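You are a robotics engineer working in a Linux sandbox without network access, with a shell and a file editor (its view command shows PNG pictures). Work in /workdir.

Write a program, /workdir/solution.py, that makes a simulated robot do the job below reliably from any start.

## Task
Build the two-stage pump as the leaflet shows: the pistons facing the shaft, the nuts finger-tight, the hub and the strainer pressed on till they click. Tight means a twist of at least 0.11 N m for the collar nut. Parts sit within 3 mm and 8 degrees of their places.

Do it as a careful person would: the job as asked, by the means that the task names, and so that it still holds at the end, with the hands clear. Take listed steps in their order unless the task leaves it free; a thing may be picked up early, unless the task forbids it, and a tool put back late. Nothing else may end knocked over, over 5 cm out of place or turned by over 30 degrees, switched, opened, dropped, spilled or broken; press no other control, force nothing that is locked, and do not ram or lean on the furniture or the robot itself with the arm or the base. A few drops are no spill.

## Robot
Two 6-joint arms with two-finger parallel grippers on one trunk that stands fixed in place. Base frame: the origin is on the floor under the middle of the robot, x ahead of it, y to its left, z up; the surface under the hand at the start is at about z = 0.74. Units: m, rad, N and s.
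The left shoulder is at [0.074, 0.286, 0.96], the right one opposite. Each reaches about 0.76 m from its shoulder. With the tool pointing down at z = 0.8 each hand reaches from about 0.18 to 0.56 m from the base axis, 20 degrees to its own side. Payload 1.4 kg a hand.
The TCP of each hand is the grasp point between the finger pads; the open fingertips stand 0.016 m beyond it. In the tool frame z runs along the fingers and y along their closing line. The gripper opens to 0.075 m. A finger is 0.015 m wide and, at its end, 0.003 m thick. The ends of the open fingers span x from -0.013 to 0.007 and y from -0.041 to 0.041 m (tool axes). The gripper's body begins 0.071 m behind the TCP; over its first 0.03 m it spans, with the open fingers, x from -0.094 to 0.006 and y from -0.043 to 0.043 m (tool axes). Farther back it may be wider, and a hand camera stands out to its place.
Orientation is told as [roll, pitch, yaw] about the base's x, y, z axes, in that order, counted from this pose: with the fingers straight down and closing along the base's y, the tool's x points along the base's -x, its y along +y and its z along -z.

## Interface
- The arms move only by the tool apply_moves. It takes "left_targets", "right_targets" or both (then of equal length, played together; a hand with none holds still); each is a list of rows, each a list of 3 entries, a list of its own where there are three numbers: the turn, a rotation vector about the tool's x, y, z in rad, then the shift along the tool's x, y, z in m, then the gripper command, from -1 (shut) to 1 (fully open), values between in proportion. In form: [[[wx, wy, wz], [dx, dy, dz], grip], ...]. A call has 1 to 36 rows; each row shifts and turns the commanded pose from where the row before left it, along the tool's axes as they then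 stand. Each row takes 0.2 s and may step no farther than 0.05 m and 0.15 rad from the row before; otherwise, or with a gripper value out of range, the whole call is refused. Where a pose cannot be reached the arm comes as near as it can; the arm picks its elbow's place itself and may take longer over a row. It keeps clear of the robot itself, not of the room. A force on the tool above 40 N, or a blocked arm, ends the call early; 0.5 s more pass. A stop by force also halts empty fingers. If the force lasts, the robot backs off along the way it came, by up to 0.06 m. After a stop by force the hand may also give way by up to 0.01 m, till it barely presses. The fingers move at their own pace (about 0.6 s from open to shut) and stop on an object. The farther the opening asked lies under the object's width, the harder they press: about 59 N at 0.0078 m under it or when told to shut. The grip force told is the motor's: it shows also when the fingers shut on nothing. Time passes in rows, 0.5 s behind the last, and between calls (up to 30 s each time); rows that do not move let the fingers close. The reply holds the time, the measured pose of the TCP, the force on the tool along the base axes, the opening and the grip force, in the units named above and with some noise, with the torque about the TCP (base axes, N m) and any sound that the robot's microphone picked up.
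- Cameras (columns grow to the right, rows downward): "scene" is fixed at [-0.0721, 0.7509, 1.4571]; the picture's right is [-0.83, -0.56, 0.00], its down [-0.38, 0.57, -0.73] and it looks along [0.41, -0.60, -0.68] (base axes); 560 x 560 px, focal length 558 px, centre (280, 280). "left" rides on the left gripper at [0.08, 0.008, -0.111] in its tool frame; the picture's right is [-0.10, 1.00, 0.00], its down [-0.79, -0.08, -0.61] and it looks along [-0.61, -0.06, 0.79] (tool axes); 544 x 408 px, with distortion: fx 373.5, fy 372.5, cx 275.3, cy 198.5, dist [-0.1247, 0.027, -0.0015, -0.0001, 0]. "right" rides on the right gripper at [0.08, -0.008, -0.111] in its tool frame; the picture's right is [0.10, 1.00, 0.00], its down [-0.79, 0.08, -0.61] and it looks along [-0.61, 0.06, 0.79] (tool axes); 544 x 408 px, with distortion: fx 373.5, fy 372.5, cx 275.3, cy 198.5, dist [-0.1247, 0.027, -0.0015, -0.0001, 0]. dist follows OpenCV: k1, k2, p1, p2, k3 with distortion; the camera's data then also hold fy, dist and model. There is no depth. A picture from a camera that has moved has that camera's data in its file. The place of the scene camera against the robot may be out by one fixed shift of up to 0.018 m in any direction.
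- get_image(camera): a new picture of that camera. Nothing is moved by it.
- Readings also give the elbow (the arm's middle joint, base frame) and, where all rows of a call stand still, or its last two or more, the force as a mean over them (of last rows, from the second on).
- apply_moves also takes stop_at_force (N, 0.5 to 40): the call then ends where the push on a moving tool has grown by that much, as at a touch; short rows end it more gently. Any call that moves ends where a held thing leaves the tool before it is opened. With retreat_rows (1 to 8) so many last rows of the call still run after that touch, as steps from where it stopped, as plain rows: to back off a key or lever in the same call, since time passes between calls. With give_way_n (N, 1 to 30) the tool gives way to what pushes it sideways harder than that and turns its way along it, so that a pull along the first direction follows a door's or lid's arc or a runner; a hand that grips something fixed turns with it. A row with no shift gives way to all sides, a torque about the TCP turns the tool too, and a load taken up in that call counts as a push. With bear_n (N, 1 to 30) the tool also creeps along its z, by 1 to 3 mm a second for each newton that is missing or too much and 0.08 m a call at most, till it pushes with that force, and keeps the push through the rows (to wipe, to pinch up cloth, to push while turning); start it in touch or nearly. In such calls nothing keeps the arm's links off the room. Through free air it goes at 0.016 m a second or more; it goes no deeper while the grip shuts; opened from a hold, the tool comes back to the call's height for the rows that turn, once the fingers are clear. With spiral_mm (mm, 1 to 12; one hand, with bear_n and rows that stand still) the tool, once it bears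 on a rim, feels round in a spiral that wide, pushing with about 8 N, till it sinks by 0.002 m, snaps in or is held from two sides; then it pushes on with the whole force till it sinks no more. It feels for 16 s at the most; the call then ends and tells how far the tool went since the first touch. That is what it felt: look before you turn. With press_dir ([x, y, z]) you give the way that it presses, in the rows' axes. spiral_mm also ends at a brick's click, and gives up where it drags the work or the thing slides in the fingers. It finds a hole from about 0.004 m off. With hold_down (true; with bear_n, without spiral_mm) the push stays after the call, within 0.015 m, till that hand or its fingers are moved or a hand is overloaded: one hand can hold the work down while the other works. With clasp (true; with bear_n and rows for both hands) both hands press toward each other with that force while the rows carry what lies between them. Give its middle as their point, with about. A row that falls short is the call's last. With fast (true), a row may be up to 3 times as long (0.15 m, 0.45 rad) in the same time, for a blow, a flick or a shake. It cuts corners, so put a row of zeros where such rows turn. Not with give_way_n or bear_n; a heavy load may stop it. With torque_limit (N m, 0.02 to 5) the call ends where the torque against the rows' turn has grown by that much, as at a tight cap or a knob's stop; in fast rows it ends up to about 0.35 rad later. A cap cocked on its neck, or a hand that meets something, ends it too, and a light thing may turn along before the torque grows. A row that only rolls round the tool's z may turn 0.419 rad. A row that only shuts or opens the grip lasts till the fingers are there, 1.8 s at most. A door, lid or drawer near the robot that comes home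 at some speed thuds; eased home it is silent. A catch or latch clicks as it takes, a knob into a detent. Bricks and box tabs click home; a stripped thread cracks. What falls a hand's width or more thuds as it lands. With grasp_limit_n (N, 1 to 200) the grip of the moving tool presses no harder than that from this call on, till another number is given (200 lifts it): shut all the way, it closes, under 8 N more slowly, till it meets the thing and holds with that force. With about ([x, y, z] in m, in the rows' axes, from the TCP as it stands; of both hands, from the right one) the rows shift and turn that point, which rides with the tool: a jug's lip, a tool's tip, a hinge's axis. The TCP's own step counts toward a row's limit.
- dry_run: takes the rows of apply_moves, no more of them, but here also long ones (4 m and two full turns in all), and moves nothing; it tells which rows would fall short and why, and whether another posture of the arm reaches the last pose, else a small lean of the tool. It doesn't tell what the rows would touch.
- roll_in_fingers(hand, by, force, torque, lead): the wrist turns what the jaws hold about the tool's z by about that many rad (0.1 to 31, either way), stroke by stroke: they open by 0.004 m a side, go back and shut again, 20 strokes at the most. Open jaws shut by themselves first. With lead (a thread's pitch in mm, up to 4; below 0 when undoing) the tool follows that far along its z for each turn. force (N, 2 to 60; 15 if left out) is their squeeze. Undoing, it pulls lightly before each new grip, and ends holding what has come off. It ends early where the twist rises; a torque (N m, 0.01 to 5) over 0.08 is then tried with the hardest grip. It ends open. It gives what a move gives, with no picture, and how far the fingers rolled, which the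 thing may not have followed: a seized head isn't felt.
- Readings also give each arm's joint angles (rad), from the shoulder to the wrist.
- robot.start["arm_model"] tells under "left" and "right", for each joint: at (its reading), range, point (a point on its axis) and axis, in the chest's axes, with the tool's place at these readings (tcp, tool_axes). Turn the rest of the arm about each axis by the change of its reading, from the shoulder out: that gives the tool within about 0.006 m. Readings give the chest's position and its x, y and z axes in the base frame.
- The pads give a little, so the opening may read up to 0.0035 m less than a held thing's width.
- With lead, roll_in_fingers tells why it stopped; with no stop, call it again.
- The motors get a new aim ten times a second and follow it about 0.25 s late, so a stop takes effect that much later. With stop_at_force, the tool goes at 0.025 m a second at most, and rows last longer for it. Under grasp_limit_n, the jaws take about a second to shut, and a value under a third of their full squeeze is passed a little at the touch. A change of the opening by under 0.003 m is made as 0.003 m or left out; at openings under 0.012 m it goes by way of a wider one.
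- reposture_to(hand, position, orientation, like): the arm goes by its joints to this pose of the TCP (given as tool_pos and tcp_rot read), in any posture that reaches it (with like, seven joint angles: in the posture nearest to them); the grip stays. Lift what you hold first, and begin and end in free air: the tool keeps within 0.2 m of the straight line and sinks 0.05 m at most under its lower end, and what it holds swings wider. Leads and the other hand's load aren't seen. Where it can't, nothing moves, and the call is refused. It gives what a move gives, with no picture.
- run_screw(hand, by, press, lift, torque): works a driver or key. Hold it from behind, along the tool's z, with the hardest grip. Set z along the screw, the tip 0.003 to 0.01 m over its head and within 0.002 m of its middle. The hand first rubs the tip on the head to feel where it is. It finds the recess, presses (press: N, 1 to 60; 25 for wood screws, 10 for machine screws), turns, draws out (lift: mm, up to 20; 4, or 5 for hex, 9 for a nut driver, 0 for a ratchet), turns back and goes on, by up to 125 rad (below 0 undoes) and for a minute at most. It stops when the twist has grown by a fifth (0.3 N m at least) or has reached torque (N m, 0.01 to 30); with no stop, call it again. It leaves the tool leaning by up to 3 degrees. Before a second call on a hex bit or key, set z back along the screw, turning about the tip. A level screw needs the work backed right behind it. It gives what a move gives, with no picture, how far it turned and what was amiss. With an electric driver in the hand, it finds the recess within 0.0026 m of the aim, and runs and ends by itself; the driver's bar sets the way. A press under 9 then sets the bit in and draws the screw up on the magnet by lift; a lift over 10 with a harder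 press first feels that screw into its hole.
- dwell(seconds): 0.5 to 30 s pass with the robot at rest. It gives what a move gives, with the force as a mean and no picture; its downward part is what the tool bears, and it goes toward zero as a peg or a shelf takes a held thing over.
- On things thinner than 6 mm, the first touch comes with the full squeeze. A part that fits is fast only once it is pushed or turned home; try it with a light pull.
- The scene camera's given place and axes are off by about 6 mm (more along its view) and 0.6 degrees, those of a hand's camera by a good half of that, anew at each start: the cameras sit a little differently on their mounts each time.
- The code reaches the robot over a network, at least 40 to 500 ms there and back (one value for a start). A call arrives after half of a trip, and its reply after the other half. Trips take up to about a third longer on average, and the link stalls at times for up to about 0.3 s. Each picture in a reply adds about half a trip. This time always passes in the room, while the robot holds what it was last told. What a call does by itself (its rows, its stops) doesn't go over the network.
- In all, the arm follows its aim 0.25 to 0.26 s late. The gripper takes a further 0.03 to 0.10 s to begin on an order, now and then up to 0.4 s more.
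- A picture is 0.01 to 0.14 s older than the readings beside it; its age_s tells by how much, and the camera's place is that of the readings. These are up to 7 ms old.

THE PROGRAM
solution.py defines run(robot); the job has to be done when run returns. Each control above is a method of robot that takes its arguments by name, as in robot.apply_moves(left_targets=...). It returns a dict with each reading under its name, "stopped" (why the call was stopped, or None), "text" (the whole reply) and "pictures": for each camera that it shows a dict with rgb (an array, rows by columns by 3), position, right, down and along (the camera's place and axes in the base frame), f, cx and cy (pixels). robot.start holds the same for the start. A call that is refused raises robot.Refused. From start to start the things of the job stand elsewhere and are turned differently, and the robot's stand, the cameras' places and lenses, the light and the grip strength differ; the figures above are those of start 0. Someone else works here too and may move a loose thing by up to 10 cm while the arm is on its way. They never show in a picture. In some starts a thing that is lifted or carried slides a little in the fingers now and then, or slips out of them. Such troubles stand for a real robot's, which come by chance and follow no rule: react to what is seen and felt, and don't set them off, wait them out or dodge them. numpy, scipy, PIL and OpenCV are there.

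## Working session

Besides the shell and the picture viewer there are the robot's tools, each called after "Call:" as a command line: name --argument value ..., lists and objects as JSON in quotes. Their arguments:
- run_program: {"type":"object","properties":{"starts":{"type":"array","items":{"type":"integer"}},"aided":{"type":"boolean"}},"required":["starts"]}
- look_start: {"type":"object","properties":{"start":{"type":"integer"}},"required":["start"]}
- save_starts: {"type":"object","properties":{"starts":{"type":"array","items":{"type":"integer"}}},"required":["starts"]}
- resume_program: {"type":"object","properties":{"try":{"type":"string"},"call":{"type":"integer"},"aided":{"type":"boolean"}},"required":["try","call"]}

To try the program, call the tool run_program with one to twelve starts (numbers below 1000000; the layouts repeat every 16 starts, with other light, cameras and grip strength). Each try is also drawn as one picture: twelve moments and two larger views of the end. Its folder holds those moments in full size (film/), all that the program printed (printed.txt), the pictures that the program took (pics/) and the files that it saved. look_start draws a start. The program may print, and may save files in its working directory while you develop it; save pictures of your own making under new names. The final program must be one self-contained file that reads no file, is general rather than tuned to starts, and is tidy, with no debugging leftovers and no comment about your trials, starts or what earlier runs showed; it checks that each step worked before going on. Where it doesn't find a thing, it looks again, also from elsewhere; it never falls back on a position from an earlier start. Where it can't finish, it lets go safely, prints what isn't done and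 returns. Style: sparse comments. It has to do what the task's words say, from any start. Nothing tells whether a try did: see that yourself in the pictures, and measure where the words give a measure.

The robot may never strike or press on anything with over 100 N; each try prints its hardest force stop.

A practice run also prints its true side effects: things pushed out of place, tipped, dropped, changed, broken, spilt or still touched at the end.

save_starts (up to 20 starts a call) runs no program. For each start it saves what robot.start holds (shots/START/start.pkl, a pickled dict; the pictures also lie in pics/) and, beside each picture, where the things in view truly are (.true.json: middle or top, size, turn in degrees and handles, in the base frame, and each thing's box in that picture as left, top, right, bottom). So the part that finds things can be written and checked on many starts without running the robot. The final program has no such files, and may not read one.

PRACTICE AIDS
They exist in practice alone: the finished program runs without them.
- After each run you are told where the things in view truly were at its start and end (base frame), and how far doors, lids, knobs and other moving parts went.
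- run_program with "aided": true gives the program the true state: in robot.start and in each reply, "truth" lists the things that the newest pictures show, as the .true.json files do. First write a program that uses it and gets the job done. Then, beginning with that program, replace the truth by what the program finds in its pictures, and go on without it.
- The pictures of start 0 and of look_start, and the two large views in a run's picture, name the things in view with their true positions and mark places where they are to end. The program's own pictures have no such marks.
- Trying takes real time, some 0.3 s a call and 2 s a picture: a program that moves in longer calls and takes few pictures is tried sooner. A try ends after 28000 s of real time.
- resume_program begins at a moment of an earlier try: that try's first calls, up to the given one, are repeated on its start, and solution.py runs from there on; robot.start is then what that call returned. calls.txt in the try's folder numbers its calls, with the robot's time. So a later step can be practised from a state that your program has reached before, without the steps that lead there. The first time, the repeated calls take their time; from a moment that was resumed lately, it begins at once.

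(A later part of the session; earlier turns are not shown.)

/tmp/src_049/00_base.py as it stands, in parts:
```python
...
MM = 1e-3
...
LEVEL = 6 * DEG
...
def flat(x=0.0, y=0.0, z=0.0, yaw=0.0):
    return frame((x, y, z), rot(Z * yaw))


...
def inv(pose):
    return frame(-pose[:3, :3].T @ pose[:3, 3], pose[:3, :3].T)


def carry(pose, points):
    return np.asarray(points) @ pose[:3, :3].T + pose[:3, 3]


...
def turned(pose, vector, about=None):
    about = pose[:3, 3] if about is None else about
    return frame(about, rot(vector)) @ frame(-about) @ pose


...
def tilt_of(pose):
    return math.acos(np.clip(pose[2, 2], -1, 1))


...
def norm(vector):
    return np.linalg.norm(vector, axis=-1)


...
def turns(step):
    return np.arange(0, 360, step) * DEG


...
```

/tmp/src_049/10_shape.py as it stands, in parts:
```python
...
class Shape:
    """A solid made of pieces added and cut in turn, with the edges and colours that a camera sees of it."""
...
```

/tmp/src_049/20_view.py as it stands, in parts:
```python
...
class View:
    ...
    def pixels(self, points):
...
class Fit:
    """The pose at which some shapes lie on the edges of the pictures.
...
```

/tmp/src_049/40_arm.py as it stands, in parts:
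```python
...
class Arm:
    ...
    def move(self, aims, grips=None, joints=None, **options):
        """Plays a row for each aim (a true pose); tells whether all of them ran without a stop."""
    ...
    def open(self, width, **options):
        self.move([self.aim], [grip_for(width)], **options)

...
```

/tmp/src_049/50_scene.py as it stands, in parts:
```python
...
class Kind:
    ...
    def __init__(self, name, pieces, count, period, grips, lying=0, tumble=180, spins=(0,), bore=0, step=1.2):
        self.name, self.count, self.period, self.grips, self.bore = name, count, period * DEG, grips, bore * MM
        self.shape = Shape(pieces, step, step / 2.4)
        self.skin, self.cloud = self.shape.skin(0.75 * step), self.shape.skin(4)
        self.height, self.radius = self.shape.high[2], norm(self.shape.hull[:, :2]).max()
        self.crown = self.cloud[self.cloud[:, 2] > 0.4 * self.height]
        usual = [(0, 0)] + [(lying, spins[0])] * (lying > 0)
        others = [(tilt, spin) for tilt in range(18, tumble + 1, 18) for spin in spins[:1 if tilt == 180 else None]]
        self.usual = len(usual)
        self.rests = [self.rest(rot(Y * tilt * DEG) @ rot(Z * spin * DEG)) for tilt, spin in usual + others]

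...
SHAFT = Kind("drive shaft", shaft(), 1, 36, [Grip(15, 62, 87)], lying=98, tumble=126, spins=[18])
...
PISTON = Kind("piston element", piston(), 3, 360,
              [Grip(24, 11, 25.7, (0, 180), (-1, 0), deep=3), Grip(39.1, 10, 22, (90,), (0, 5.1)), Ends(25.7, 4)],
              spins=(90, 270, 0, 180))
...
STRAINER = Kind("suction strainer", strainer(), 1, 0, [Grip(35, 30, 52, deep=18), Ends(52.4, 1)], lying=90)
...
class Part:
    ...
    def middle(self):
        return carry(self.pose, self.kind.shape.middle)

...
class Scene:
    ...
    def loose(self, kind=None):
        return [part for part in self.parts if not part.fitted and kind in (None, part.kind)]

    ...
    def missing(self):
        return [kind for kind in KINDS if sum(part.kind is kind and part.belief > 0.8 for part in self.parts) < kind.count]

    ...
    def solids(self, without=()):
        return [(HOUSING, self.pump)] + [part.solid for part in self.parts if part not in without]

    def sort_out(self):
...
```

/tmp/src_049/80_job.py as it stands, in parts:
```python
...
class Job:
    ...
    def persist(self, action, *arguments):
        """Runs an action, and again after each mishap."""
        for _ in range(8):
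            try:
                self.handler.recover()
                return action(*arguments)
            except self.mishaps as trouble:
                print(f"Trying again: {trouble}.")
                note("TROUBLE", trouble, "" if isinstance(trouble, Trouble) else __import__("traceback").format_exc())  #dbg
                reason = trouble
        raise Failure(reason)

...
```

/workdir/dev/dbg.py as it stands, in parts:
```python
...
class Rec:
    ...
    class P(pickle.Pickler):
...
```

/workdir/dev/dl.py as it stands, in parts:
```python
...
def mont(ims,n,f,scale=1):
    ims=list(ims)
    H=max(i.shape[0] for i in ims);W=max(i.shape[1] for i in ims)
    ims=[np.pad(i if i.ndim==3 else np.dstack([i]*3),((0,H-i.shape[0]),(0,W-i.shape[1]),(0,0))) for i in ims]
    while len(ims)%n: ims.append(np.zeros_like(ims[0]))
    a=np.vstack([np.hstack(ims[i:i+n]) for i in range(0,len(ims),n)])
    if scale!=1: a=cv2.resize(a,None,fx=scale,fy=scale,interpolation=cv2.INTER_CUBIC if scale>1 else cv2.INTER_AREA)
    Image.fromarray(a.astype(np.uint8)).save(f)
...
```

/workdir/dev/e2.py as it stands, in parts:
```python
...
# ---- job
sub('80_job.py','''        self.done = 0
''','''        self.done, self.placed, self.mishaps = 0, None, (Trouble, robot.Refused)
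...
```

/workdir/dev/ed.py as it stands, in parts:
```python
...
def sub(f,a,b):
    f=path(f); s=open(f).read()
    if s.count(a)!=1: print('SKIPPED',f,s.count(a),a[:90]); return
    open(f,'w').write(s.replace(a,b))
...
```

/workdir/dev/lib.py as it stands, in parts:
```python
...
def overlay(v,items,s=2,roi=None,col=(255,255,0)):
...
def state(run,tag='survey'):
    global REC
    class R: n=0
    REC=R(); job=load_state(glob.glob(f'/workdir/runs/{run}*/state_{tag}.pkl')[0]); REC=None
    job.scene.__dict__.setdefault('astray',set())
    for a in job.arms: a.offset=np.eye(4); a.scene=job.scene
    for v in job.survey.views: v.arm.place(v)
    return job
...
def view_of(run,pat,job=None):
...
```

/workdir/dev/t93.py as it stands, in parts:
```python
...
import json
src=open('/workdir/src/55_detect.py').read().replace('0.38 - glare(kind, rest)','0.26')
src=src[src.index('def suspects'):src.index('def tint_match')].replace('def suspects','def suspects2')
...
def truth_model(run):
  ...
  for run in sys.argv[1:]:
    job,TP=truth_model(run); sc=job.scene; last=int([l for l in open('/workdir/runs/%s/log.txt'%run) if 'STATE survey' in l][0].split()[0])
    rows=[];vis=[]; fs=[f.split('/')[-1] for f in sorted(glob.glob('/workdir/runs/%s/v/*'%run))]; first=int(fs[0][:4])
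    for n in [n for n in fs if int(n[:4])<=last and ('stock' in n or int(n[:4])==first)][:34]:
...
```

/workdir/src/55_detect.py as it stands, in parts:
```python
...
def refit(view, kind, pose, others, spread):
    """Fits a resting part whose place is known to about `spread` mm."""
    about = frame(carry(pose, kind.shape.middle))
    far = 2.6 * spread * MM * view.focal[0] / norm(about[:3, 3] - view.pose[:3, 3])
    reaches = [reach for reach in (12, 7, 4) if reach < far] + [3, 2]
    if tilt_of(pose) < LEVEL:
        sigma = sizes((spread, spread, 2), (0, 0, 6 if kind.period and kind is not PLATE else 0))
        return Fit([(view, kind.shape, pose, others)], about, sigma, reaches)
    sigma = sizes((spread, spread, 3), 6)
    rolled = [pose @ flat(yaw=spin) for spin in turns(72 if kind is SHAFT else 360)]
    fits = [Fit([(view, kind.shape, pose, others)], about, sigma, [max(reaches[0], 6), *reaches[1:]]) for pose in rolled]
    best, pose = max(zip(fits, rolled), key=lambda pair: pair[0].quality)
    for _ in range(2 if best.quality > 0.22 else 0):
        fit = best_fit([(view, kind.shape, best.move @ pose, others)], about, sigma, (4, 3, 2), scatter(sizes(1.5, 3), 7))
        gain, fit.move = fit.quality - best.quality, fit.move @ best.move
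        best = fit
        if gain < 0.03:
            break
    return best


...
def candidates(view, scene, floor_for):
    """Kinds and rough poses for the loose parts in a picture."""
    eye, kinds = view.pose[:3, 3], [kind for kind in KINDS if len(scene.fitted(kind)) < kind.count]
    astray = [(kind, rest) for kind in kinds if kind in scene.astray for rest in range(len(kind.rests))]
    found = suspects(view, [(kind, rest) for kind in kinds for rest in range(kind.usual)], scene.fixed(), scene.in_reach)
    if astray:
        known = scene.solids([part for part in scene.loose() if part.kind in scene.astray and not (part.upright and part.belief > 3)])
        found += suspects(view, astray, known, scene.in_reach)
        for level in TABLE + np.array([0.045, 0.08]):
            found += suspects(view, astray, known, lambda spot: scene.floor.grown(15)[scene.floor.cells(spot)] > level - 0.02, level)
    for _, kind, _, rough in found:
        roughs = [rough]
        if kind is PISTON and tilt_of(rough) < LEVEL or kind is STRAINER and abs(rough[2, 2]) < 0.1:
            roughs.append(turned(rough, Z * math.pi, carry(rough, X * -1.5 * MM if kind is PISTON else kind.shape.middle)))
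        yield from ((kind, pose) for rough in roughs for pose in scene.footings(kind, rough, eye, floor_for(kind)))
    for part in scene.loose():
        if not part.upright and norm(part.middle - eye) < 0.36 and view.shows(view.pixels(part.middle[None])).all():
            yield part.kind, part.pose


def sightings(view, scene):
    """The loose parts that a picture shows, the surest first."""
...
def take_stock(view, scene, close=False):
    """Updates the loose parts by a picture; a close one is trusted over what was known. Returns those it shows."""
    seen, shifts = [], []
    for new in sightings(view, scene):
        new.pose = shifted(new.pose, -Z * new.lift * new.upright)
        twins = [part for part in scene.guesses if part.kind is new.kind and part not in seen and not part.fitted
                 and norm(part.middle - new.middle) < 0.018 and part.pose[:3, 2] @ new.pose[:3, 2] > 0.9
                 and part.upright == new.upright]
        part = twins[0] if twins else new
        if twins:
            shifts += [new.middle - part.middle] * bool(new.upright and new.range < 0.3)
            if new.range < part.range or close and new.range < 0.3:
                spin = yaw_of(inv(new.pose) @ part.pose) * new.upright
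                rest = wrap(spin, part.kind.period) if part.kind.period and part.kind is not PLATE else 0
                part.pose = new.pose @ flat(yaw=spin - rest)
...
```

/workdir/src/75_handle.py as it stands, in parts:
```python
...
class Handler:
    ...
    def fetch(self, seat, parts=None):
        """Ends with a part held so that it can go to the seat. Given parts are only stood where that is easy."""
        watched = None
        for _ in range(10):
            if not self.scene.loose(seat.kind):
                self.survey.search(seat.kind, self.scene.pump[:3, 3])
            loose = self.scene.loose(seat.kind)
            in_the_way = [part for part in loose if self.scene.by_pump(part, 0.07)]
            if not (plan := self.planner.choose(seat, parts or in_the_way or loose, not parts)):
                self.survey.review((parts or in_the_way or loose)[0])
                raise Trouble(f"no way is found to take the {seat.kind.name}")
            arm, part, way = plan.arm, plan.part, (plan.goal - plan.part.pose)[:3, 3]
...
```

```bash
cd /workdir; grep -n "shape.middle\|self.middle" src/*.py | cut -c1-190; grep -n "shape.middle" dev/dbg.py dev/t63.py dev/t80.py | cut -c1-160; for s in 99 101 102 91; do echo == $s; grep -B7 -A1 TROUBLE runs/050_start$s/log.txt | grep -v '  pump' | cut -c1-170 | head -42; done
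```

```text
src/10_shape.py:117:        self.middle, self.radius = (self.low + self.high) / 2, norm(self.high - self.low) / 2
src/50_scene.py:110:        pose = frame(rotation=rotation) @ frame(-self.shape.middle)
src/50_scene.py:157:        return carry(self.pose, self.kind.shape.middle)
src/50_scene.py:265:        middle, level = carry(pose, kind.shape.middle), tilt_of(pose) < LEVEL
src/50_scene.py:276:            borne = abs(floor.heights[floor.cells(carry(placed, kind.shape.middle))] - height) < MM
src/55_detect.py:22:        middle = carry(placed, shape.middle)
src/55_detect.py:96:        middle = carry(pose, kind.shape.middle)
src/55_detect.py:97:        near = [other for other in kept if norm(carry(other[3], other[1].shape.middle) - middle) < 0.014]
src/55_detect.py:128:    about = frame(carry(pose, kind.shape.middle))
src/55_detect.py:187:            roughs.append(turned(rough, Z * math.pi, carry(rough, X * -1.5 * MM if kind is PISTON else kind.shape.middle)))
src/55_detect.py:201:            bedded = floor_for(kind).bed(pose, kind.cloud, eye - carry(pose, kind.shape.middle))
src/75_handle.py:40:            sights = [(view, kind.shape, squash(view.tool, carry(pose, kind.shape.middle), share) @ pose, others)]
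src/75_handle.py:88:        middle = carry(inv(pose) @ fit.move @ pose, NUT.shape.middle)
dev/dbg.py:63:        out.append(Part(k,frame(np.array(t['centre'])-R@k.shape.middle,R)))
dev/t80.py:4:    h=ConvexHull(kind.shape.hull); c=kind.shape.middle.copy()
== 99
 107 ('coupling hub', 5.0) ('gear board', 5.0) ('shaft bearing', 5.0) ('eccentric bearing', 5.0) ('collar nut', 5.0) ('bronze spacer', 5.0) ('piston element', 5.0) ('coll
 107 STATE survey real 417 s sim 294 rss 208 max 208
 107 idler gear left 2.98 True tool [24.2 -0.0] [0.195 -0.060 0.761] 12
 111   seen  [0.000 0.000 0.000 0.000 0.000 0.000]
 111   part 0.466 0.379 262 [-1.5 -0.1 1.0 0.0 -0.0 5.8]
 112 TROUBLE the left arm can't reach there 
 112 idler gear right 3.06 True tool [24.2 0.0] [0.193 -0.060 0.761] 12
 116 TROUBLE the right arm can't reach there 
 116 idler gear right 4.26 True tool [24.2 0.0] [0.193 -0.060 0.761] 12
 117 TROUBLE the right arm can't reach there 
 117 idler gear right 4.59 False tool [-23.3 -0.0] [0.193 -0.060 0.761] 12
== 101
 130   home 0.387 [-2.2 1.2 9.0] 
 135   fitted idler gear 0.606 199 [-0.5 -0.2 0.3 6.4 -14.6 3.5] [0.2 -30.5 21.3 16.5 -6.4 1574.3]
 135 STATE 1 real 418 s sim 344 rss 218 max 218
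 136 drive shaft left 0.877 True tool [7.0 0.0] [0.200 -0.065 0.790] 15
 138   seen coupling hub drive shaft piston element [-1.5 0.8 0.0 -0.0 -0.0 -15.3]
 140   part 0.449 0.394 354 [-0.6 -0.4 1.8 -0.0 -0.0 -0.9]
 142 TROUBLE the left arm can't reach there 
 143 drive shaft right 1.07 True tool [13.9 -0.0] [0.198 -0.065 0.790] 15
== 102
 677   fitted coupling hub 0.524 325 [-0.3 0.4 0.6 7.4 -4.6 -3.2] [0.6 -0.5 107.9 -2.8 -7.1 -2284.6]
 677 STATE 14 real 1427 s sim 1.11e+03 rss 215 max 215
 677 suction strainer left 18.6 False tool [9.9 0.3] [0.455 0.178 0.760] 35
 679   seen gear board [0.000 0.000 0.000 0.000 0.000 0.000]
 679   part 0.383 0.326 242 [-0.1 0.0 0.1 -5.2 4.7 2.2]
 681   part 0.39 0.323 239 [-0.007 0.018 0.017 -0.343 0.211 -0.591]
 684 TROUBLE the fingers meet something by the suction strainer 
 685 suction strainer left 20.4 False tool [9.9 0.5] [0.453 0.181 0.761] 35
 687   seen gear board [-0.324 0.104 0.000 0.000 0.000 0.000]
 687   part 0.406 0.363 243 [-0.0 0.0 0.0 9.1 -6.6 0.1]
 689   part 0.407 0.331 240 [0.0 -0.0 -0.0 -4.0 2.6 -0.2]
 693 TROUBLE the fingers meet something by the suction strainer 
 694 suction strainer left 21.6 False tool [9.9 -0.2] [0.452 0.180 0.761] 35
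 696   seen gear board [-0.004 -0.033 0.000 0.000 0.000 0.000]
 696   part 0.389 0.345 244 [-0.0 0.0 0.0 2.8 -2.0 0.8]
 698   part 0.408 0.335 239 [-0.0 -0.0 -0.0 4.8 -3.5 -0.0]
 702 TROUBLE the fingers meet something by the suction strainer 
 703 suction strainer left 22.1 False tool [32.0 -1.4] [0.452 0.180 0.761] 35
== 91
 175 STATE 1 real 585 s sim 454 rss 218 max 218
 175 drive shaft right 9.79 False tool [36.7 -3.8] [0.449 -0.178 0.754] 15
 177   seen shaft bearing drive shaft [2.0 1.6 -1.1 6.9 -36.9 18.6]
 179   part 0.361 0.324 286 [-0.0 0.5 -0.2 1.8 1.3 0.1]
 184   closed 14 15 0 [1.1 2.8 -0.2 -8.3 4.1 12.6] [0.6 -1.2 6.3]
 186   held 0.364 132 [0.6 -0.1 -0.4 -3.0 10.1 -35.0] slid 0.366 wide 0.383 [0.9 0.0 0.4 -2.9 16.0 -68.9]
 187 TROUBLE the drive shaft has slipped out 
 188 SEARCH drive shaft [0.427 -0.181 0.778]
```

```bash
cd /workdir; sed -n '/STATE 14/,/STATE 15/p' runs/050_start102/log.txt | grep -v '  pump' | cut -c1-150 | tail -n +17 | head -40; sed -n '/^68[1-5] /p' runs/050_start102/mycalls.txt | cut -c1-260; python dev/vv.py 050_start102 679:part 681:part 698:part 705:part 707:part -s 1.0 -n 3
```

```text
 703 suction strainer left 22.1 False tool [32.0 -1.4] [0.452 0.180 0.761] 35
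 705   seen gear board [8.1 -0.1 0.0 0.0 0.0 0.0]
 705   part 0.451 0.348 180 [0.1 -0.0 -0.1 -7.1 4.8 0.4]
 705 suction strainer left 21.6 False tool [4.0 2.1] [0.456 0.178 0.759] 52.4
 707   seen suction strainer [0.000 0.000 0.000 0.000 0.000 0.000]
 707   part 0.355 0.312 187 [0.1 0.0 0.1 -1.8 -4.3 1.8]
 707 suction strainer left 22 False tool [32.0 -0.4] [0.454 0.179 0.760] 35
 709   seen suction strainer gear board [-1.9 0.2 0.0 0.0 0.0 0.0]
 709 SEARCH suction strainer [0.452 0.180 0.760]
 709 suction strainer left 9.05 False tool [41.2 -1.7] [0.465 0.172 0.760] 35
 711   seen suction strainer gear board [-0.3 0.6 0.5 -12.7 21.1 6.5]
 713   part 0.548 0.455 201 [-0.0 0.0 0.0 -15.8 11.2 -1.1]
 719   closed 34.2 35 0 [0.0 0.7 -0.7 -2.8 -0.4 0.2] [0.500 -0.700 -0.400]
 721   held 0.569 170 [0.125 0.244 -0.440 -0.605 -1.104 0.000] slid 0.571 wide 0.566 [-0.9 1.0 -1.0 30.1 38.0 27.8]
 724   held 0.525 173 [-0.6 -0.1 0.1 -1.1 24.0 0.0] slid 0.541 wide 0.566 [-1.0 -0.1 0.0 -0.9 41.5 0.0]
 726   down 3.97
 729 suction strainer left 0.0842 True tool [7.0 -0.0] [0.405 0.415 0.766] 35
 731   seen suction strainer [0.462 1.059 0.000 0.000 0.000 0.000]
 733   part 0.612 0.481 248 [0.1 -0.5 2.2 0.0 0.0 0.0]
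 738   closed 34.8 35 0 [-0.5 0.5 -0.6 -1.2 -3.8 -0.8] [0.500 -0.300 -0.200]
 740   held 0.67 160 [0.4 0.0 0.5 1.8 -8.7 0.0] slid 0.671 wide 0.677 [0.4 0.0 0.6 4.5 -10.9 -0.0]
 742   held 0.644 159 [-0.1 0.1 0.2 2.1 0.6 0.0] slid 0.643 wide 0.652 [-0.2 0.2 0.2 5.2 0.6 0.0]
 742   align [-1.2 1.1 1.6 -4.1 2.9 -5.0]
 748   held 0.657 159 [0.0 0.0 -0.0 2.2 0.4 0.0] slid 0.657 wide 0.664 [0.0 0.1 -0.1 4.9 0.3 0.0]
 748   align [-0.5 0.0 0.0 4.6 3.6 1.9]
 753   press 1.86 [0.3 0.4 -1.3 3.9 4.1 1.7] [-1.8 0.0 5.9] 
 754   home -0.688 [-7.6 3.8 26.5] heard: snap
 759   fitted suction strainer 0.699 207 [0.0 0.2 0.3 -2.1 -0.3 -0.0] [-87.9 -0.1 32.9 -1.6 2.1 -2094.4]
 759 STATE 15 real 1594 s sim 1.26e+03 rss 230 max 230
681 get_image  rows 0 {'camera': 'left'} cpu 0.00 wall 0.70 sim 0.0 | None None None op None |  
682 apply_moves left rows 1 {} cpu 0.14 wall 0.50 sim 1.1 | [0.4531, 0.1754, 0.7899] [0.6, -0.9, 0.1] [0.01, 0.01, -0.06] op 0.0441 |  
683 apply_moves left rows 3 {'stop_at_force': 7} cpu 0.00 wall 2.34 sim 1.5 | [0.4527, 0.1741, 0.7786] [-0.6, 0.9, -0.2] [-0.04, 0.04, 0.0] op 0.0441 | stopped in row 3 (left hand): the force on the tool changed by as much as was asked; the commanded pose now 
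684 apply_moves left rows 2 {'stop_at_force': 7} cpu 0.00 wall 2.37 sim 1.2 | [0.4526, 0.174, 0.7783] [1.1, 0.6, 3.4] [-0.36, -0.2, -0.05] op 0.0441 | stopped in row 2 (left hand): the force on the tool changed by as much as was asked; the commanded pose now l
685 apply_moves left rows 1 {} cpu 0.03 wall 1.85 sim 0.8 | [0.4543, 0.1744, 0.7942] [-0.6, 0.0, -0.8] [-0.01, -0.03, 0.0] op 0.0441 |  
5
```

View /workdir/tmp/v.png

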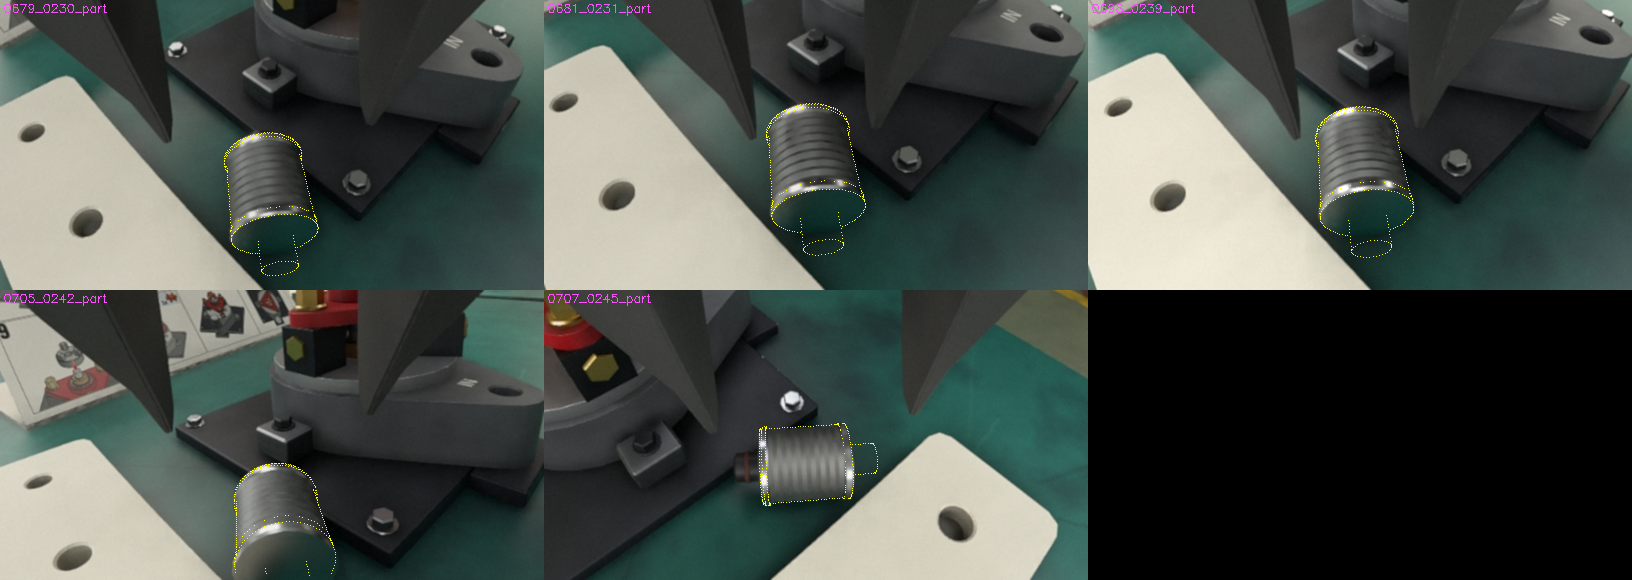

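```bash
cd /workdir; grep -h "out of reach" runs/050_start*/mycalls.txt | cut -c1-420; cat src/30_chain.py; sed -n '1,/^class Planner/p' src/60_plan.py
```

```text
142 apply_moves left rows 6 {'stop_at_force': 7} cpu 0.01 wall 0.89 sim 2.1 | [0.2017, -0.0853, 0.8394] [-0.1, -0.1, 0.9] [-0.01, 0.01, 0.03] op 0.0239 |  ["left hand out of reach, approached as far as the arm can: row 5 (row 5: the arm would meet the robot's body; short by 0.005 m and 0.0 rad)"]
112 apply_moves left rows 4 {} cpu 0.44 wall 0.70 sim 1.4 | [0.1932, -0.0631, 0.833] [1.1, -1.7, 0.2] [0.04, 0.0, 0.03] op 0.0211 |  ["left hand out of reach, approached as far as the arm can: row 1 (row 1: the arm would meet the robot's body; short by 0.007 m and 0.0 rad)"]
116 apply_moves right rows 15 {} cpu 0.00 wall 1.71 sim 3.7 | [0.1952, -0.0757, 0.8413] [0.3, 0.7, 4.0] [-0.06, 0.08, 0.01] op 0.0507 |  ["right hand out of reach, approached as far as the arm can: row 15 (row 15: the arm would meet the robot's body; short by 0.007 m and 0.0 rad)"]
117 apply_moves right rows 11 {} cpu 2.28 wall 2.87 sim 5.1 | [0.1941, -0.0752, 0.843] [0.5, 1.1, 1.9] [-0.03, 0.09, 0.03] op 0.0507 |  ["right hand out of reach, approached as far as the arm can: row 11 (row 11: the arm would meet the robot's body; short by 0.011 m and 0.0 rad)"]
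# ---------------------------------------------------------------- kinematics

DOWN = np.diag([-1.0, 1.0, -1.0])
JOINTS = [0, 1, 3, 4, 5, 6]
WRIST = np.array([-43, 0, -166]) * MM
HAND_CORNERS = np.array([(x, y * side, z) for x, y, z in ((88, 0, -124), (0, 42, 0), (0, 53, -53), (-83, 54, -67))
                         for side in (1, -1)]) * MM


def read_pose(reply, side):
    return frame(reply[side + "_tool_pos"], Rotation.from_euler("xyz", reply[side + "_tcp_rot"]).as_matrix() @ DOWN)


def gaps(goals, poses):
    """Shifts and turns, in the outer axes, that take each pose to its goal."""
    turns = goals[:, :3, :3] @ poses[:, :3, :3].transpose(0, 2, 1)
    return np.c_[goals[:, :3, 3] - poses[:, :3, 3], Rotation.from_matrix(turns).as_rotvec()]


def trunk_gaps(readings):
    """How far the hand's corners stay beside and above the trunk's plate, and off the shoulders."""
    x, y, z = np.moveaxis(HAND_CORNERS @ readings[:, :3, :3].transpose(0, 2, 1) + readings[:, None, :3, 3], -1, 0)
    return np.maximum(x - 0.172, np.abs(y) - 0.451), z - 0.877, np.hypot(x - 0.06, np.abs(y) - 0.3) - 0.068


class Chain:
    """An arm's joints, and how the true tool lies off its readings (joint offsets, sag, base and tool)."""
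    PRIOR = np.r_[[0.05] * 6, [0.04] * 4, [0.015, 0.015, 0.008], [0.02] * 3, [0.003] * 3, [0.015] * 3]

    def __init__(self, start, side):
        model = start["arm_model"][side]
        chest = frame(start["chest position"], Rotation.from_matrix(np.array(start["chest axes"]).T).as_matrix())
        self.at, self.range = np.array(model["at"])[JOINTS], np.array(model["range"])[JOINTS]
        self.points = carry(chest, np.array(model["point"])[JOINTS])
        self.axes = unit(np.array(model["axis"])[JOINTS]) @ chest[:3, :3].T
        self.home = chest @ frame(model["tcp"], Rotation.from_matrix(np.array(model["tool_axes"]).T).as_matrix())
        self.screws = np.zeros((6, 4, 4))
        for screw, axis, point in zip(self.screws, self.axes, self.points):
            screw[:3, :3], screw[:3, 3] = np.cross(axis, -np.eye(3)), np.cross(point, axis)
        self.shoulder = np.r_[self.points[0, :2], self.points[1, 2]]
        self.range[2, 0] = 0.45
        self.sightings = []
        self.adopt(np.zeros(len(self.PRIOR)))

    def adopt(self, errors):
        self.errors = errors
        self.base = frame(self.shoulder) @ twist(errors[10:16]) @ frame(-self.shoulder)
        self.tool = twist(errors[16:])

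    def nominal(self, joints):
        """Tool poses, Jacobians and the joints' places for rows of joint angles."""
        pose, axes, points = np.broadcast_to(np.eye(4), (len(joints), 4, 4)), [], []
        for k, screw in enumerate(self.screws):
            axes.append(pose[:, :3, :3] @ self.axes[k])
            points.append(pose[:, :3, :3] @ self.points[k] + pose[:, :3, 3])
            angle = (joints[:, k] - self.at[k])[:, None, None]
            pose = pose @ (np.eye(4) + np.sin(angle) * screw + (1 - np.cos(angle)) * (screw @ screw))
        pose, axes, points = pose @ self.home, np.stack(axes, 1), np.stack(points, 1)
        jacobian = np.concatenate([np.cross(axes, pose[:, None, :3, 3] - points), axes], 2).transpose(0, 2, 1)
        return pose, jacobian, points

    def wrists(self, poses, joints):
        """For each tool pose, the frame of the link that the last joint turns against."""
        back = np.tile(frame(WRIST), (len(poses), 1, 1))
        back[:, :3, :3] = Rotation.from_rotvec(-Z * joints[:, 5:] * (self.axes[5] @ self.home[:3, 2])).as_matrix()
        return poses @ back

    def _bend(self, jacobian):
        return self.errors[:6] + np.pad(self.errors[6:10] * jacobian[:, 2, 1:5], ((0, 0), (1, 1)))

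    def warp(self, joints):
        """The frames that turn tool readings at these joint angles into true poses."""
        pose, jacobian, _ = self.nominal(joints)
        return self.base @ self.nominal(joints + self._bend(jacobian))[0] @ np.linalg.inv(pose)

    def true(self, reading, joints):
        return self.warp(joints[None])[0] @ reading @ self.tool

    def reading(self, pose, joints):
        return inv(self.warp(joints[None])[0]) @ pose @ inv(self.tool)

    def solve(self, poses, near=None):
        """Joint angles for true tool poses, and how far (rad) each stays from the limits; below 0 if out of reach."""
        goals = inv(self.base) @ np.array(poses).reshape(-1, 4, 4) @ inv(self.tool)
        if near is None:
            away = goals[:, :2, 3] - 0.08 * goals[:, :2, 2] + 0.043 * -goals[:, :2, 0] - self.shoulder[:2]
            heading = np.arctan2(away[:, 1], away[:, 0])
            spin = wrap(np.arctan2(-goals[:, 0, 1], goals[:, 1, 1]) - heading)
            joints = np.tile([0, 0.7, 1.3, 0.9, 1.57, 0], (len(goals), 1))
            joints[:, 0], joints[:, 5] = heading * self.axes[0, 2], spin * np.sign(self.axes[5, 2])
        else:
            joints = np.broadcast_to(near, (len(goals), 6)) + self.errors[:6]
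        for _ in range(14):
            pose, jacobian, _ = self.nominal(joints)
            gap, across = gaps(goals, pose), jacobian.transpose(0, 2, 1)
            if np.abs(gap).max(initial=0) < 1e-5:
                break
            step = np.linalg.solve(across @ jacobian + 2e-5 * np.eye(6), across @ gap[..., None])[..., 0]
            joints = joints + step / np.maximum(1, np.abs(step).max(1, keepdims=True) / 0.45)
        joints = joints - self._bend(jacobian)
        room = np.minimum(joints - self.range[:, 0], self.range[:, 1] - joints).min(1) - 0.1
        beside, above, off = trunk_gaps(self.nominal(joints)[0])
        room = np.minimum(room, 8 * np.minimum(np.maximum(beside, above), off).min(1) + 0.04)
        return joints, np.where(np.abs(gap).max(1) < 3e-4, room, -1.0)

    def learn(self, joints, reading, pose, info):
        """Adds a true tool pose seen in a picture and fits the errors anew."""
        cover = np.linalg.inv(info + np.diag([50.0] * 3 + [10.0] * 3) ** 2) + np.diag([4e-4] * 3 + [2e-3] * 3) ** 2
        self.sightings.append((joints, reading, pose, np.linalg.cholesky(np.linalg.inv(cover)).T))
        self._refit()

    def rebase(self, move):
        self.sightings = [(joints, reading, move @ pose, scale) for joints, reading, pose, scale in self.sightings]
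        self.errors[10:16] = untwist(frame(-self.shoulder) @ move @ self.base @ frame(self.shoulder))
        self._refit()

    def _refit(self):
        joints, readings, poses, scales = (np.array(column) for column in zip(*self.sightings))

        def misses(errors):
            self.adopt(errors)
            return np.einsum("ijk,ik->ij", scales, gaps(poses, self.warp(joints) @ readings @ self.tool))

        errors = self.errors
        for _ in range(3):
            miss = misses(errors)
            weight = np.repeat(1 / (1 + (miss ** 2).sum(1) / 25), 6)
            slope = np.array([(miss - misses(errors + 1e-5 * axis)).ravel() * 1e5 for axis in np.eye(len(errors))])
            normal = (slope * weight) @ slope.T + np.diag(self.PRIOR ** -2)
            errors = errors + np.linalg.solve(normal, (slope * weight) @ miss.ravel() - errors / self.PRIOR ** 2)
        self.adopt(errors)
# ---------------------------------------------------------------- choosing arm, grasp and pose

PITCHES = [0, 7, 14, 20, 25, 29, 33, 40]
STEEPEST = {SHAFT: 27, STRAINER: 27, NUT: 35}
TIPPING = 70 * DEG
BARE = Relief()


class Seat:
    """Where a part belongs. On its way down it has to find a hole or pin `mouth` mm above the goal. A light push
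    may leave it `short` mm above the goal, and the fingers may be held up by `leeway` mm. The goals move with the
    `anchor`, if there is one."""

    def __init__(self, kind, goals, mouth, short=2.5, leeway=0, anchor=None):
        self.kind, self.goals, self.anchor = kind, np.array(goals), anchor
        self.mouth, self.short, self.leeway = mouth * MM, short * MM, leeway * MM

    def nearest(self, pose):
        return self.goals[norm(gaps(self.goals, pose[None])).argmin()]

    def awkward(self, poses):
        """A cost for leaning the hand so far that the part won't readily go in."""
        pitch = pitch_of(poses) / DEG
        return 3.5 * ((pitch < -15) | (pitch > STEEPEST.get(self.kind, 90)))

    def follow(self, change):
        if self.kind is SHAFT:
            self.goals = self.goals @ flat(yaw=-yaw_of(change))
        else:
            self.goals = change @ self.goals


class Plan:
    def __init__(self, cost, arm, part, grasp, goal):
        self.cost, self.arm, self.part, self.grasp, self.goal, self.final = cost, arm, part, grasp, goal, False


def cheapest(plans):
    return min((plan for plan in plans if plan and plan.cost < np.inf), key=lambda plan: plan.cost, default=None)


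@functools.cache
def level_grasps(kind):
    grip, grasps = kind.grips[0], []
    for pitch in PITCHES + [-12, -24]:
        grasps += grip.grasps(grip.yaws, pitch * DEG)
        grasps += grip.grasps(grip.yaws, pitch * DEG, rise=5 * MM, price=0.4) * (kind is PISTON)
    return grasps


@functools.cache
def rough_grasps(kind):
    """Also shallow, steep and lopsided ones, which do for fetching a part from an awkward place."""
    grasps, first = list(level_grasps(kind)), kind.grips[0]
    for pitch in (46, 52, 60, -36):
        grasps += first.grasps(first.yaws, pitch * DEG)
    for grip in kind.grips:
        for flip in (0, math.pi)[:1 if len(grip.yaws) > 30 else 2]:
            for pitch in (0, 14, 26, 38, -14):
                for rise in (0, 11.5 * MM - grip.low)[:1 + (grip.low < 10 * MM)]:
                    grasps += grip.grasps(grip.yaws, pitch * DEG, 0, flip, rise, 1.0)
        for flip in (0, math.pi):
            for pitch in (0, 14, 26, 36, -14, -26):
                for roll in (7, 13, 20, 27, 33):
                    grasps += grip.grasps(grip.yaws, pitch * DEG, roll * DEG, flip, 0, 1.5 + (roll / 22) ** 2)
            for pitch in (7, 20, 31, 42, 47, 53, -7, -20, -33, -40) if len(grip.yaws) < 10 else ():
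                for roll in (0, 7, 13, 20, 27, 33):
                    grasps += grip.grasps(grip.yaws, pitch * DEG, roll * DEG, flip, 0, 4.5 + (roll / 22) ** 2)
    return grasps


@functools.cache
def hooks(kind):
    """Poses with the shut fingertips in the part's bore."""
    grasps = []
    for pitch in (0, 14, 26, 36, -14, -26):
        for roll in (0, 12, 20, 27, 33, 39, -12, -20, -27, -33, -39):
            rotation = rot(X * roll * DEG) @ rot(-Y * pitch * DEG) @ DOWN
            hook = Grasp(frame(Z * (kind.bore - 2 * MM) - rotation[:, 2] * TIP, rotation), 0.0, 0.0, (roll / 30) ** 2)
            grasps += [hook.moved(flat(yaw=yaw)) for yaw in turns(15)]
    return grasps


def grasps_of(part, rough=False):
    if part.upright:
        return rough_grasps(part.kind) if rough else level_grasps(part.kind)
    if tilt_of(part.pose) < 30 * DEG:
        return rough_grasps(part.kind)
    grasps = [grasp for grip in part.kind.grips for grasp in grip.side_grasps(-part.pose[2, :3])]
    own = Relief([carry(part.pose, part.kind.skin)])
    free = crowding(part.pose @ poses_of(grasps), [grasp.opening + MM for grasp in grasps], own) < np.inf
    return [grasp for grasp, able in zip(grasps, free) if able] + rough_grasps(part.kind) * (tilt_of(part.pose) < 1)


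def poses_of(grasps):
    return np.array([grasp.pose for grasp in grasps]).reshape(-1, 4, 4)


def pitch_of(poses):
    return np.arcsin(np.clip(-poses[:, 2, 0], -1, 1))


def lean_cost(poses):
    pitch = pitch_of(poses)
    return np.where(pitch < -0.02, 0.3 + np.abs(pitch / (36 * DEG)) ** 2, np.abs(pitch / (28 * DEG)) ** 2.3)


def strain(arm, poses, relief, lift=0.0):
    """A cost for nearing the arm's limits at the poses and up to `lift` above them; infinite beyond them,
    and where the wrist's motor would touch something."""
    joints, room = arm.chain.solve(poses)
    room[relief.rise(arm.chain.wrists(poses, joints), MOTOR_SKIN, 6) > -4 * MM] = -1
    able = np.flatnonzero(room > 0)
    if len(able) and np.any(lift):
        raised = poses[able].copy()
        raised[:, 2, 3] += np.broadcast_to(lift, len(poses))[able]
        room[able] = np.minimum(room[able], arm.chain.solve(raised, joints[able])[1] + 0.03)
    awkward = 0.08 * joints[:, 5] ** 2 + 0.5 * (joints[:, 4] - 1.57) ** 2
    return np.where(room > 0, 4 * np.maximum(0.3 - room, 0) + awkward, np.inf)


def crowding(poses, openings, relief, leeway=0.0):
    """A cost for how near the hand comes to things at the poses; infinite where it would touch."""
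    cost = np.where(relief.rise(poses, BODY_SKIN, 6) < leeway - 4 * MM, 0.0, np.inf)
    for side, skin in FINGER_SKINS.items():
        fingers = poses.copy()
        fingers[:, :3, 3] += poses[:, :3, 1] * side * np.reshape(openings, (-1, 1)) / 2
        for margin, price in ((1.5, np.inf), (3, 1.0), (6, 0.4), (10, 0.15)):
            able = np.flatnonzero(np.isfinite(cost))
            cost[able[relief.rise(fingers[able], skin, margin) > leeway]] += price
    return cost


def bare_costs(place, grasps):
    """The cost of each grasp for a part at that place on an empty table, whatever the arm."""
    poses = place @ poses_of(grasps)
    return lean_cost(poses) + crowding(poses, [grasp.opening for grasp in grasps], BARE) + 99 * (poses[:, 2, 2] > -0.4)


def pose_costs(arm, kind, places, grasps, others, seat=None):
    """For each place of a part (rows) and each grasp (columns), the cost of having the hand there."""
    poses = (places[:, None] @ poses_of(grasps)).reshape(-1, 4, 4)
    cost = np.full(len(poses), np.inf)
    away = poses[:, :2, 3] - arm.chain.shoulder[:2]
    spin = np.arctan2(-poses[:, 0, 1], poses[:, 1, 1]) - np.arctan2(away[:, 1], away[:, 0])
    able = np.flatnonzero((poses[:, 2, 2] < -0.4) & (np.cos(spin) > -0.6) & (norm(away - 0.25 * poses[:, :2, 2]) < 0.56))
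    lift = np.repeat(others.rise(places, kind.cloud, MARGIN), len(grasps))[able]
    cost[able] = strain(arm, poses[able], others, np.maximum(lift, 0.02) + HEADROOM) + lean_cost(poses[able])
    able = np.flatnonzero(np.isfinite(cost))
    openings = np.tile([grasp.opening for grasp in grasps], len(places))[able]
    cost[able] += crowding(poses[able], openings, others, seat.leeway if seat else 0.0)
    cost[able] += seat.awkward(poses[able]) if seat else 0.0
    for failure in arm.failures:
        gap = gaps(poses[able], failure[None])
        cost[able] += 1.2 * (norm(gap[:, :2]) < 0.02) * (norm(gap[:, 3:]) < 0.4)
    return cost.reshape(len(places), len(grasps))


class Planner:
```

```bash
cd /workdir/dev; cat > /tmp/e.py <<'E'
from ed import *
f='55_detect.py'
sub(f,'''    rolled = [pose @ flat(yaw=spin) for spin in turns(72 if kind is SHAFT else 360)]
    fits = [Fit([(view, kind.shape, pose, others)], about, sigma, [max(reaches[0], 6), *reaches[1:]]) for pose in rolled]
    best, pose = max(zip(fits, rolled), key=lambda pair: pair[0].quality)
''','''    variants = [pose @ flat(yaw=spin) for spin in turns(72 if kind is SHAFT else 360)]
    variants += [turned(pose, Z * math.pi, carry(pose, Z * 32.8 * MM))] * bool(kind is STRAINER and abs(pose[2, 2]) < 0.3)
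    fits = [Fit([(view, kind.shape, one, others)], about, sigma, [max(reaches[0], 6), *reaches[1:]]) for one in variants]
    best, variant = max(zip(fits, variants), key=lambda pair: pair[0].quality)
    best.move = best.move @ variant @ inv(pose)
''')
sub(f,'''    """Fits a resting part whose place is known to about `spread` mm."""''','''    """Fits a resting part whose place is known to about `spread` mm. A lying one may be rolled or end for end."""''')
sub(f,'''        roughs = [rough]
        if kind is PISTON and tilt_of(rough) < LEVEL or kind is STRAINER and abs(rough[2, 2]) < 0.1:
            roughs.append(turned(rough, Z * math.pi, carry(rough, X * -1.5 * MM if kind is PISTON else kind.shape.middle)))
''','''        roughs = [rough] + [rough @ flat(-3 * MM, yaw=math.pi)] * bool(kind is PISTON and tilt_of(rough) < LEVEL)
''')
sub(f,'part.pose[:3, 2] @ new.pose[:3, 2] > 0.9','abs(part.pose[:3, 2] @ new.pose[:3, 2]) > 0.9')
sub('50_scene.py','''        self.shape = Shape(pieces, step, step / 2.4)
''','''        self.shape = Shape(pieces, step, step / 2.4)
        self.shape.middle[:2] *= period == 360
''')
sub('80_job.py','for _ in range(8):','for _ in range(10):')
E
PYTHONPATH=. python /tmp/e.py; grep -n "def flat" -A3 ../src/00_base.py; grep -n "def turned" -A4 ../src/00_base.py;  grep -n "radius" ../src/10_shape.py | head; sed -i 's/R@k.shape.middle,R/R@((k.shape.low+k.shape.high)\/2),R/' dbg.py
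cat > t98.py <<'E'
from lib import *
job=state('050_start102','14'); sc=job.scene; part=sc.loose(STRAINER)[0]; print(part.middle,part.pose[:3,2],part.belief)
for n in ('0679*part*','0681*part*','0698*part*','0705*part*','0707*part*'):
    v=view_of('050_start102',n,job); fit=refit(v,STRAINER,part.pose,sc.solids([part]),5); P=fit.move@part.pose
    print(n,round(fit.quality,2),carry(P,STRAINER.shape.middle),P[:3,2],[(p.kind.name,round(p.belief,2),p.pose[:3,2].round(2)) for p in sightings(v,sc) if p.kind is STRAINER])
E
python t98.py
```

```text
52:def flat(x=0.0, y=0.0, z=0.0, yaw=0.0):
53-    return frame((x, y, z), rot(Z * yaw))
54-
55-
76:def turned(pose, vector, about=None):
77-    about = pose[:3, 3] if about is None else about
78-    return frame(about, rot(vector)) @ frame(-about) @ pose
79-
80-
3:def circle(radius, at=(0, 0)):
4:    return polar(radius, np.arange(48) * math.pi / 24) + at
117:        self.middle, self.radius = (self.low + self.high) / 2, norm(self.high - self.low) / 2
[0.46 0.18 0.76] [ 0.78 -0.62  0.06] 1.8386029594938877
0679*part* 0.38 [0.45 0.18 0.76] [ 0.81 -0.59  0.03] [('suction strainer', np.float64(0.5), array([-0.8 ,  0.6 , -0.02]))]
0681*part* 0.39 [0.45 0.18 0.76] [ 0.81 -0.59  0.03] [('suction strainer', np.float64(0.49), array([-0.81,  0.59, -0.02]))]
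0698*part* 0.41 [0.45 0.18 0.76] [ 0.81 -0.59  0.03] [('suction strainer', np.float64(0.55), array([-0.8 ,  0.59, -0.02]))]
0705*part* 0.48 [0.45 0.18 0.76] [ 0.8  -0.59  0.04] [('suction strainer', np.float64(0.53), array([-0.8 ,  0.6 , -0.03]))]
0707*part* 0.41 [0.46 0.17 0.76] [-0.78  0.62  0.07] [('suction strainer', np.float64(0.4), array([-0.78,  0.62,  0.07]))]
```

```bash
cd /workdir/dev; cat > /tmp/e.py <<'E'
from ed import *
sub('50_scene.py','''        self.shape.middle[:2] *= period == 360
''','''        if period < 360:
            self.shape.middle[:2] = 0
''')
E
PYTHONPATH=. python /tmp/e.py; cd ..; cat > dev/st.sh <<'E'
for r in runs/$1_*; do echo "$(basename $r) snap $(grep -c 'heard: snap' $r/mycalls.txt) pop $(grep -c 'heard: pop' $r/mycalls.txt) thud $(grep -c 'thud' $r/mycalls.txt) leant $(grep -c 'leant on' $r/mycalls.txt) tight $(grep -c 'tight True' $r/log.txt) spirals $(grep -c '  spiral' $r/log.txt) mesh $(grep -c '  mesh' $r/log.txt) trouble $(grep -c TROUBLE $r/log.txt) search $(grep -c SEARCH $r/log.txt) missing $(grep -c ' missing' $r/log.txt) survey $(grep 'STATE survey' $r/log.txt | awk '{print $1}') $(grep 'STATE 16' $r/log.txt | cut -d' ' -f5-) $(grep -i 'hardest' $r/printed.txt | head -1)"; done
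E
bash dev/st.sh 050; sed -n '/STATE 1 /,/STATE 2 /p' runs/050_start92/log.txt | grep -v '  pump' | cut -c1-150 | head -24
```

```text
050_start100 snap 2 pop 0 thud 0 leant 0 tight 3 spirals 0 mesh 0 trouble 1 search 1 missing 0 survey 68 real 1521 s sim 1.26e+03 rss 258 max 258 
050_start101 snap 2 pop 0 thud 0 leant 0 tight 3 spirals 0 mesh 0 trouble 1 search 0 missing 1 survey 98 real 1571 s sim 1.38e+03 rss 219 max 219 
050_start102 snap 2 pop 0 thud 0 leant 0 tight 3 spirals 0 mesh 0 trouble 3 search 2 missing 1 survey 79 real 1667 s sim 1.32e+03 rss 232 max 232 
050_start91 snap 2 pop 0 thud 0 leant 0 tight 3 spirals 2 mesh 0 trouble 1 search 4 missing 3 survey 138 real 1952 s sim 1.68e+03 rss 244 max 244 
050_start92 snap 2 pop 0 thud 0 leant 0 tight 3 spirals 1 mesh 0 trouble 0 search 0 missing 0 survey 73 real 1621 s sim 1.32e+03 rss 221 max 221 
050_start93 snap 2 pop 0 thud 0 leant 0 tight 3 spirals 1 mesh 0 trouble 0 search 0 missing 0 survey 65 real 1432 s sim 1.13e+03 rss 217 max 217 
050_start94 snap 2 pop 0 thud 0 leant 0 tight 3 spirals 0 mesh 0 trouble 0 search 0 missing 1 survey 94 real 1429 s sim 1.11e+03 rss 224 max 224 
050_start95 snap 2 pop 0 thud 0 leant 0 tight 3 spirals 1 mesh 0 trouble 0 search 1 missing 1 survey 93 real 1598 s sim 1.28e+03 rss 228 max 228 
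050_start96 snap 2 pop 0 thud 0 leant 0 tight 3 spirals 0 mesh 0 trouble 0 search 0 missing 0 survey 72 real 1616 s sim 1.4e+03 rss 220 max 219 
050_start97 snap 0 pop 0 thud 0 leant 0 tight 0 spirals 0 mesh 0 trouble 8 search 5 missing 3 survey 137  
050_start98 snap 2 pop 0 thud 0 leant 0 tight 3 spirals 1 mesh 1 trouble 0 search 0 missing 1 survey 82 real 1558 s sim 1.2e+03 rss 222 max 222 
050_start99 snap 2 pop 0 thud 0 leant 0 tight 3 spirals 2 mesh 0 trouble 3 search 2 missing 1 survey 107 real 1731 s sim 1.43e+03 rss 229 max 229 
 121 STATE 1 real 362 s sim 257 rss 214 max 214
 121 drive shaft left 11.5 False tool [32.0 -0.3] [0.505 0.156 0.764] 15
 125   seen gear board drive shaft [-4.8 -0.9 6.9 15.4 -7.4 -24.8]
 127   part 0.463 0.45 290 [-0.018 -0.126 -0.062 -0.574 0.467 -0.315]
 131   closed 14.1 15 0 [1.8 0.4 1.0 3.5 4.5 -4.5] [1.7 0.7 4.0]
 133   held 0.256 160 [-1.1 -0.0 0.0 -1.0 5.8 -13.3] slid 0.355 wide 0.477 [-2.1 0.6 -1.2 34.8 -51.9 39.4]
 135   held 0.47 166 [0.0 0.0 0.0 -1.0 3.3 -0.0] slid 0.469 wide 0.471 [0.2 0.0 0.3 -2.5 5.0 -1.0]
 137   down 3.15
 140 drive shaft right 0.924 True tool [19.6 -0.0] [0.319 0.136 0.790] 15
 143   seen gear board bearing carrier drive shaft [2.1 2.5 0.0 -0.0 0.0 -50.4]
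 145   part 0.418 0.383 359 [-0.8 0.4 4.4 -0.0 0.0 -2.1]
 151   closed 14.4 15 0 [-0.9 0.1 -1.6 -4.0 -1.1 -4.6] [0.9 2.8 0.4]
 153   held 0.489 270 [-0.2 -0.0 0.4 3.7 2.3 14.5] slid 0.489 wide 0.495 [-0.3 -0.1 0.5 6.5 1.0 18.8]
 155   held 0.516 254 [-0.4 0.0 0.3 1.1 -1.5 6.0] slid 0.517 wide 0.519 [-1.2 -0.0 0.7 1.5 -8.8 7.5]
 155   throw [-3.8 0.0 -6.8 -6.5 -9.0 -9.7 -13.2 -14.5 -14.9 -12.7]
 155   held 0.544 258 [-0.5 0.1 0.3 -0.3 -5.5 1.9] slid 0.548 wide 0.554 [-1.2 0.1 0.8 -0.5 -13.4 1.8]
 155   fitted idler gear 0.685 183 [0.1 0.1 0.1 -5.8 1.2 1.1] [0.4 -29.8 21.4 -3.2 10.1 1049.0]
 155   align [5.3 2.6 1.2 5.3 0.0 -8.9]
 158   held 0.551 272 [-0.4 -0.0 0.3 -0.4 -3.8 -0.8] slid 0.554 wide 0.557 [-0.9 -0.0 0.7 -0.6 -9.3 -0.9]
 158   throw [0.0 -10.4 -15.0 -16.9 -17.8 -22.7 -25.6 -29.5 -25.9 -12.1]
 158   held 0.554 272 [-0.2 -0.0 0.2 -0.2 -2.6 -0.3] slid 0.555 wide 0.557 [-0.6 -0.0 0.4 -0.4 -6.1 -0.2]
 158   fitted idler gear 0.69 185 [0.0 0.0 0.0 -1.6 -3.1 -1.8] [0.4 -29.7 21.5 -3.1 6.5 1047.2]
 158   align [-0.2 -1.0 -0.7 -5.8 10.8 1.7]
 162   held 0.526 268 [-0.1 0.0 0.1 0.3 -2.0 3.0] slid 0.526 wide 0.527 [-0.4 0.0 0.3 0.5 -4.6 3.6]
```

```bash
cd /workdir/dev; cat > t99.py <<'E'
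from t93 import *
exec(open('/workdir/src/55_detect.py').read())
ims=[]
for run in sys.argv[1:]:
    job,TP=truth_model(run); sc=job.scene; last=int([l for l in open('/workdir/runs/%s/log.txt'%run) if 'STATE survey' in l][0].split()[0])
    sc.guesses=[]; sc.astray=set(); sc.sort_out()
    fs=[f.split('/')[-1] for f in sorted(glob.glob('/workdir/runs/%s/v/*'%run))]; first=int(fs[0][:4])
    for k,n in enumerate([n for n in fs if int(n[:4])<=last and ('stock' in n or int(n[:4])==first)]):
        v=view_of(run,n,job); before={id(p):p.belief for p in sc.guesses}
        for p in take_stock(v,sc):
            gain=p.belief-before.get(id(p),0)
            if gain>0.45 and not any(q.kind is p.kind and norm(q.middle-p.middle)<0.025 for q in TP):
                im=overlay(v,[p.solid],2,(v.pixels(p.middle[None])[0],50)).copy(); cv2.putText(im,'%s %.2f/%.2f %s'%(p.kind.name.split()[-1],gain,p.belief,run[-3:]),(2,12),0,.4,(255,0,255),1); ims.append(im)
        if not sc.missing(): break
mont(ims,7,'/workdir/tmp/v%s.png'%os.environ['K']); print(len(ims))
E
export OMP_NUM_THREADS=1 OPENBLAS_NUM_THREADS=1; (K=1 python t99.py 043_start70 047_start76 047_start77 050_start92 042_start49 050_start94 & K=2 python t99.py 050_start99 043_start73 047_start75 050_start95 050_start97; wait); python -c "
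from dl import *
mont([np.array(Image.open('/workdir/tmp/v%d.png'%k)) for k in (1,2)],1,'/workdir/tmp/v.png')"
```

```text
8
11
```

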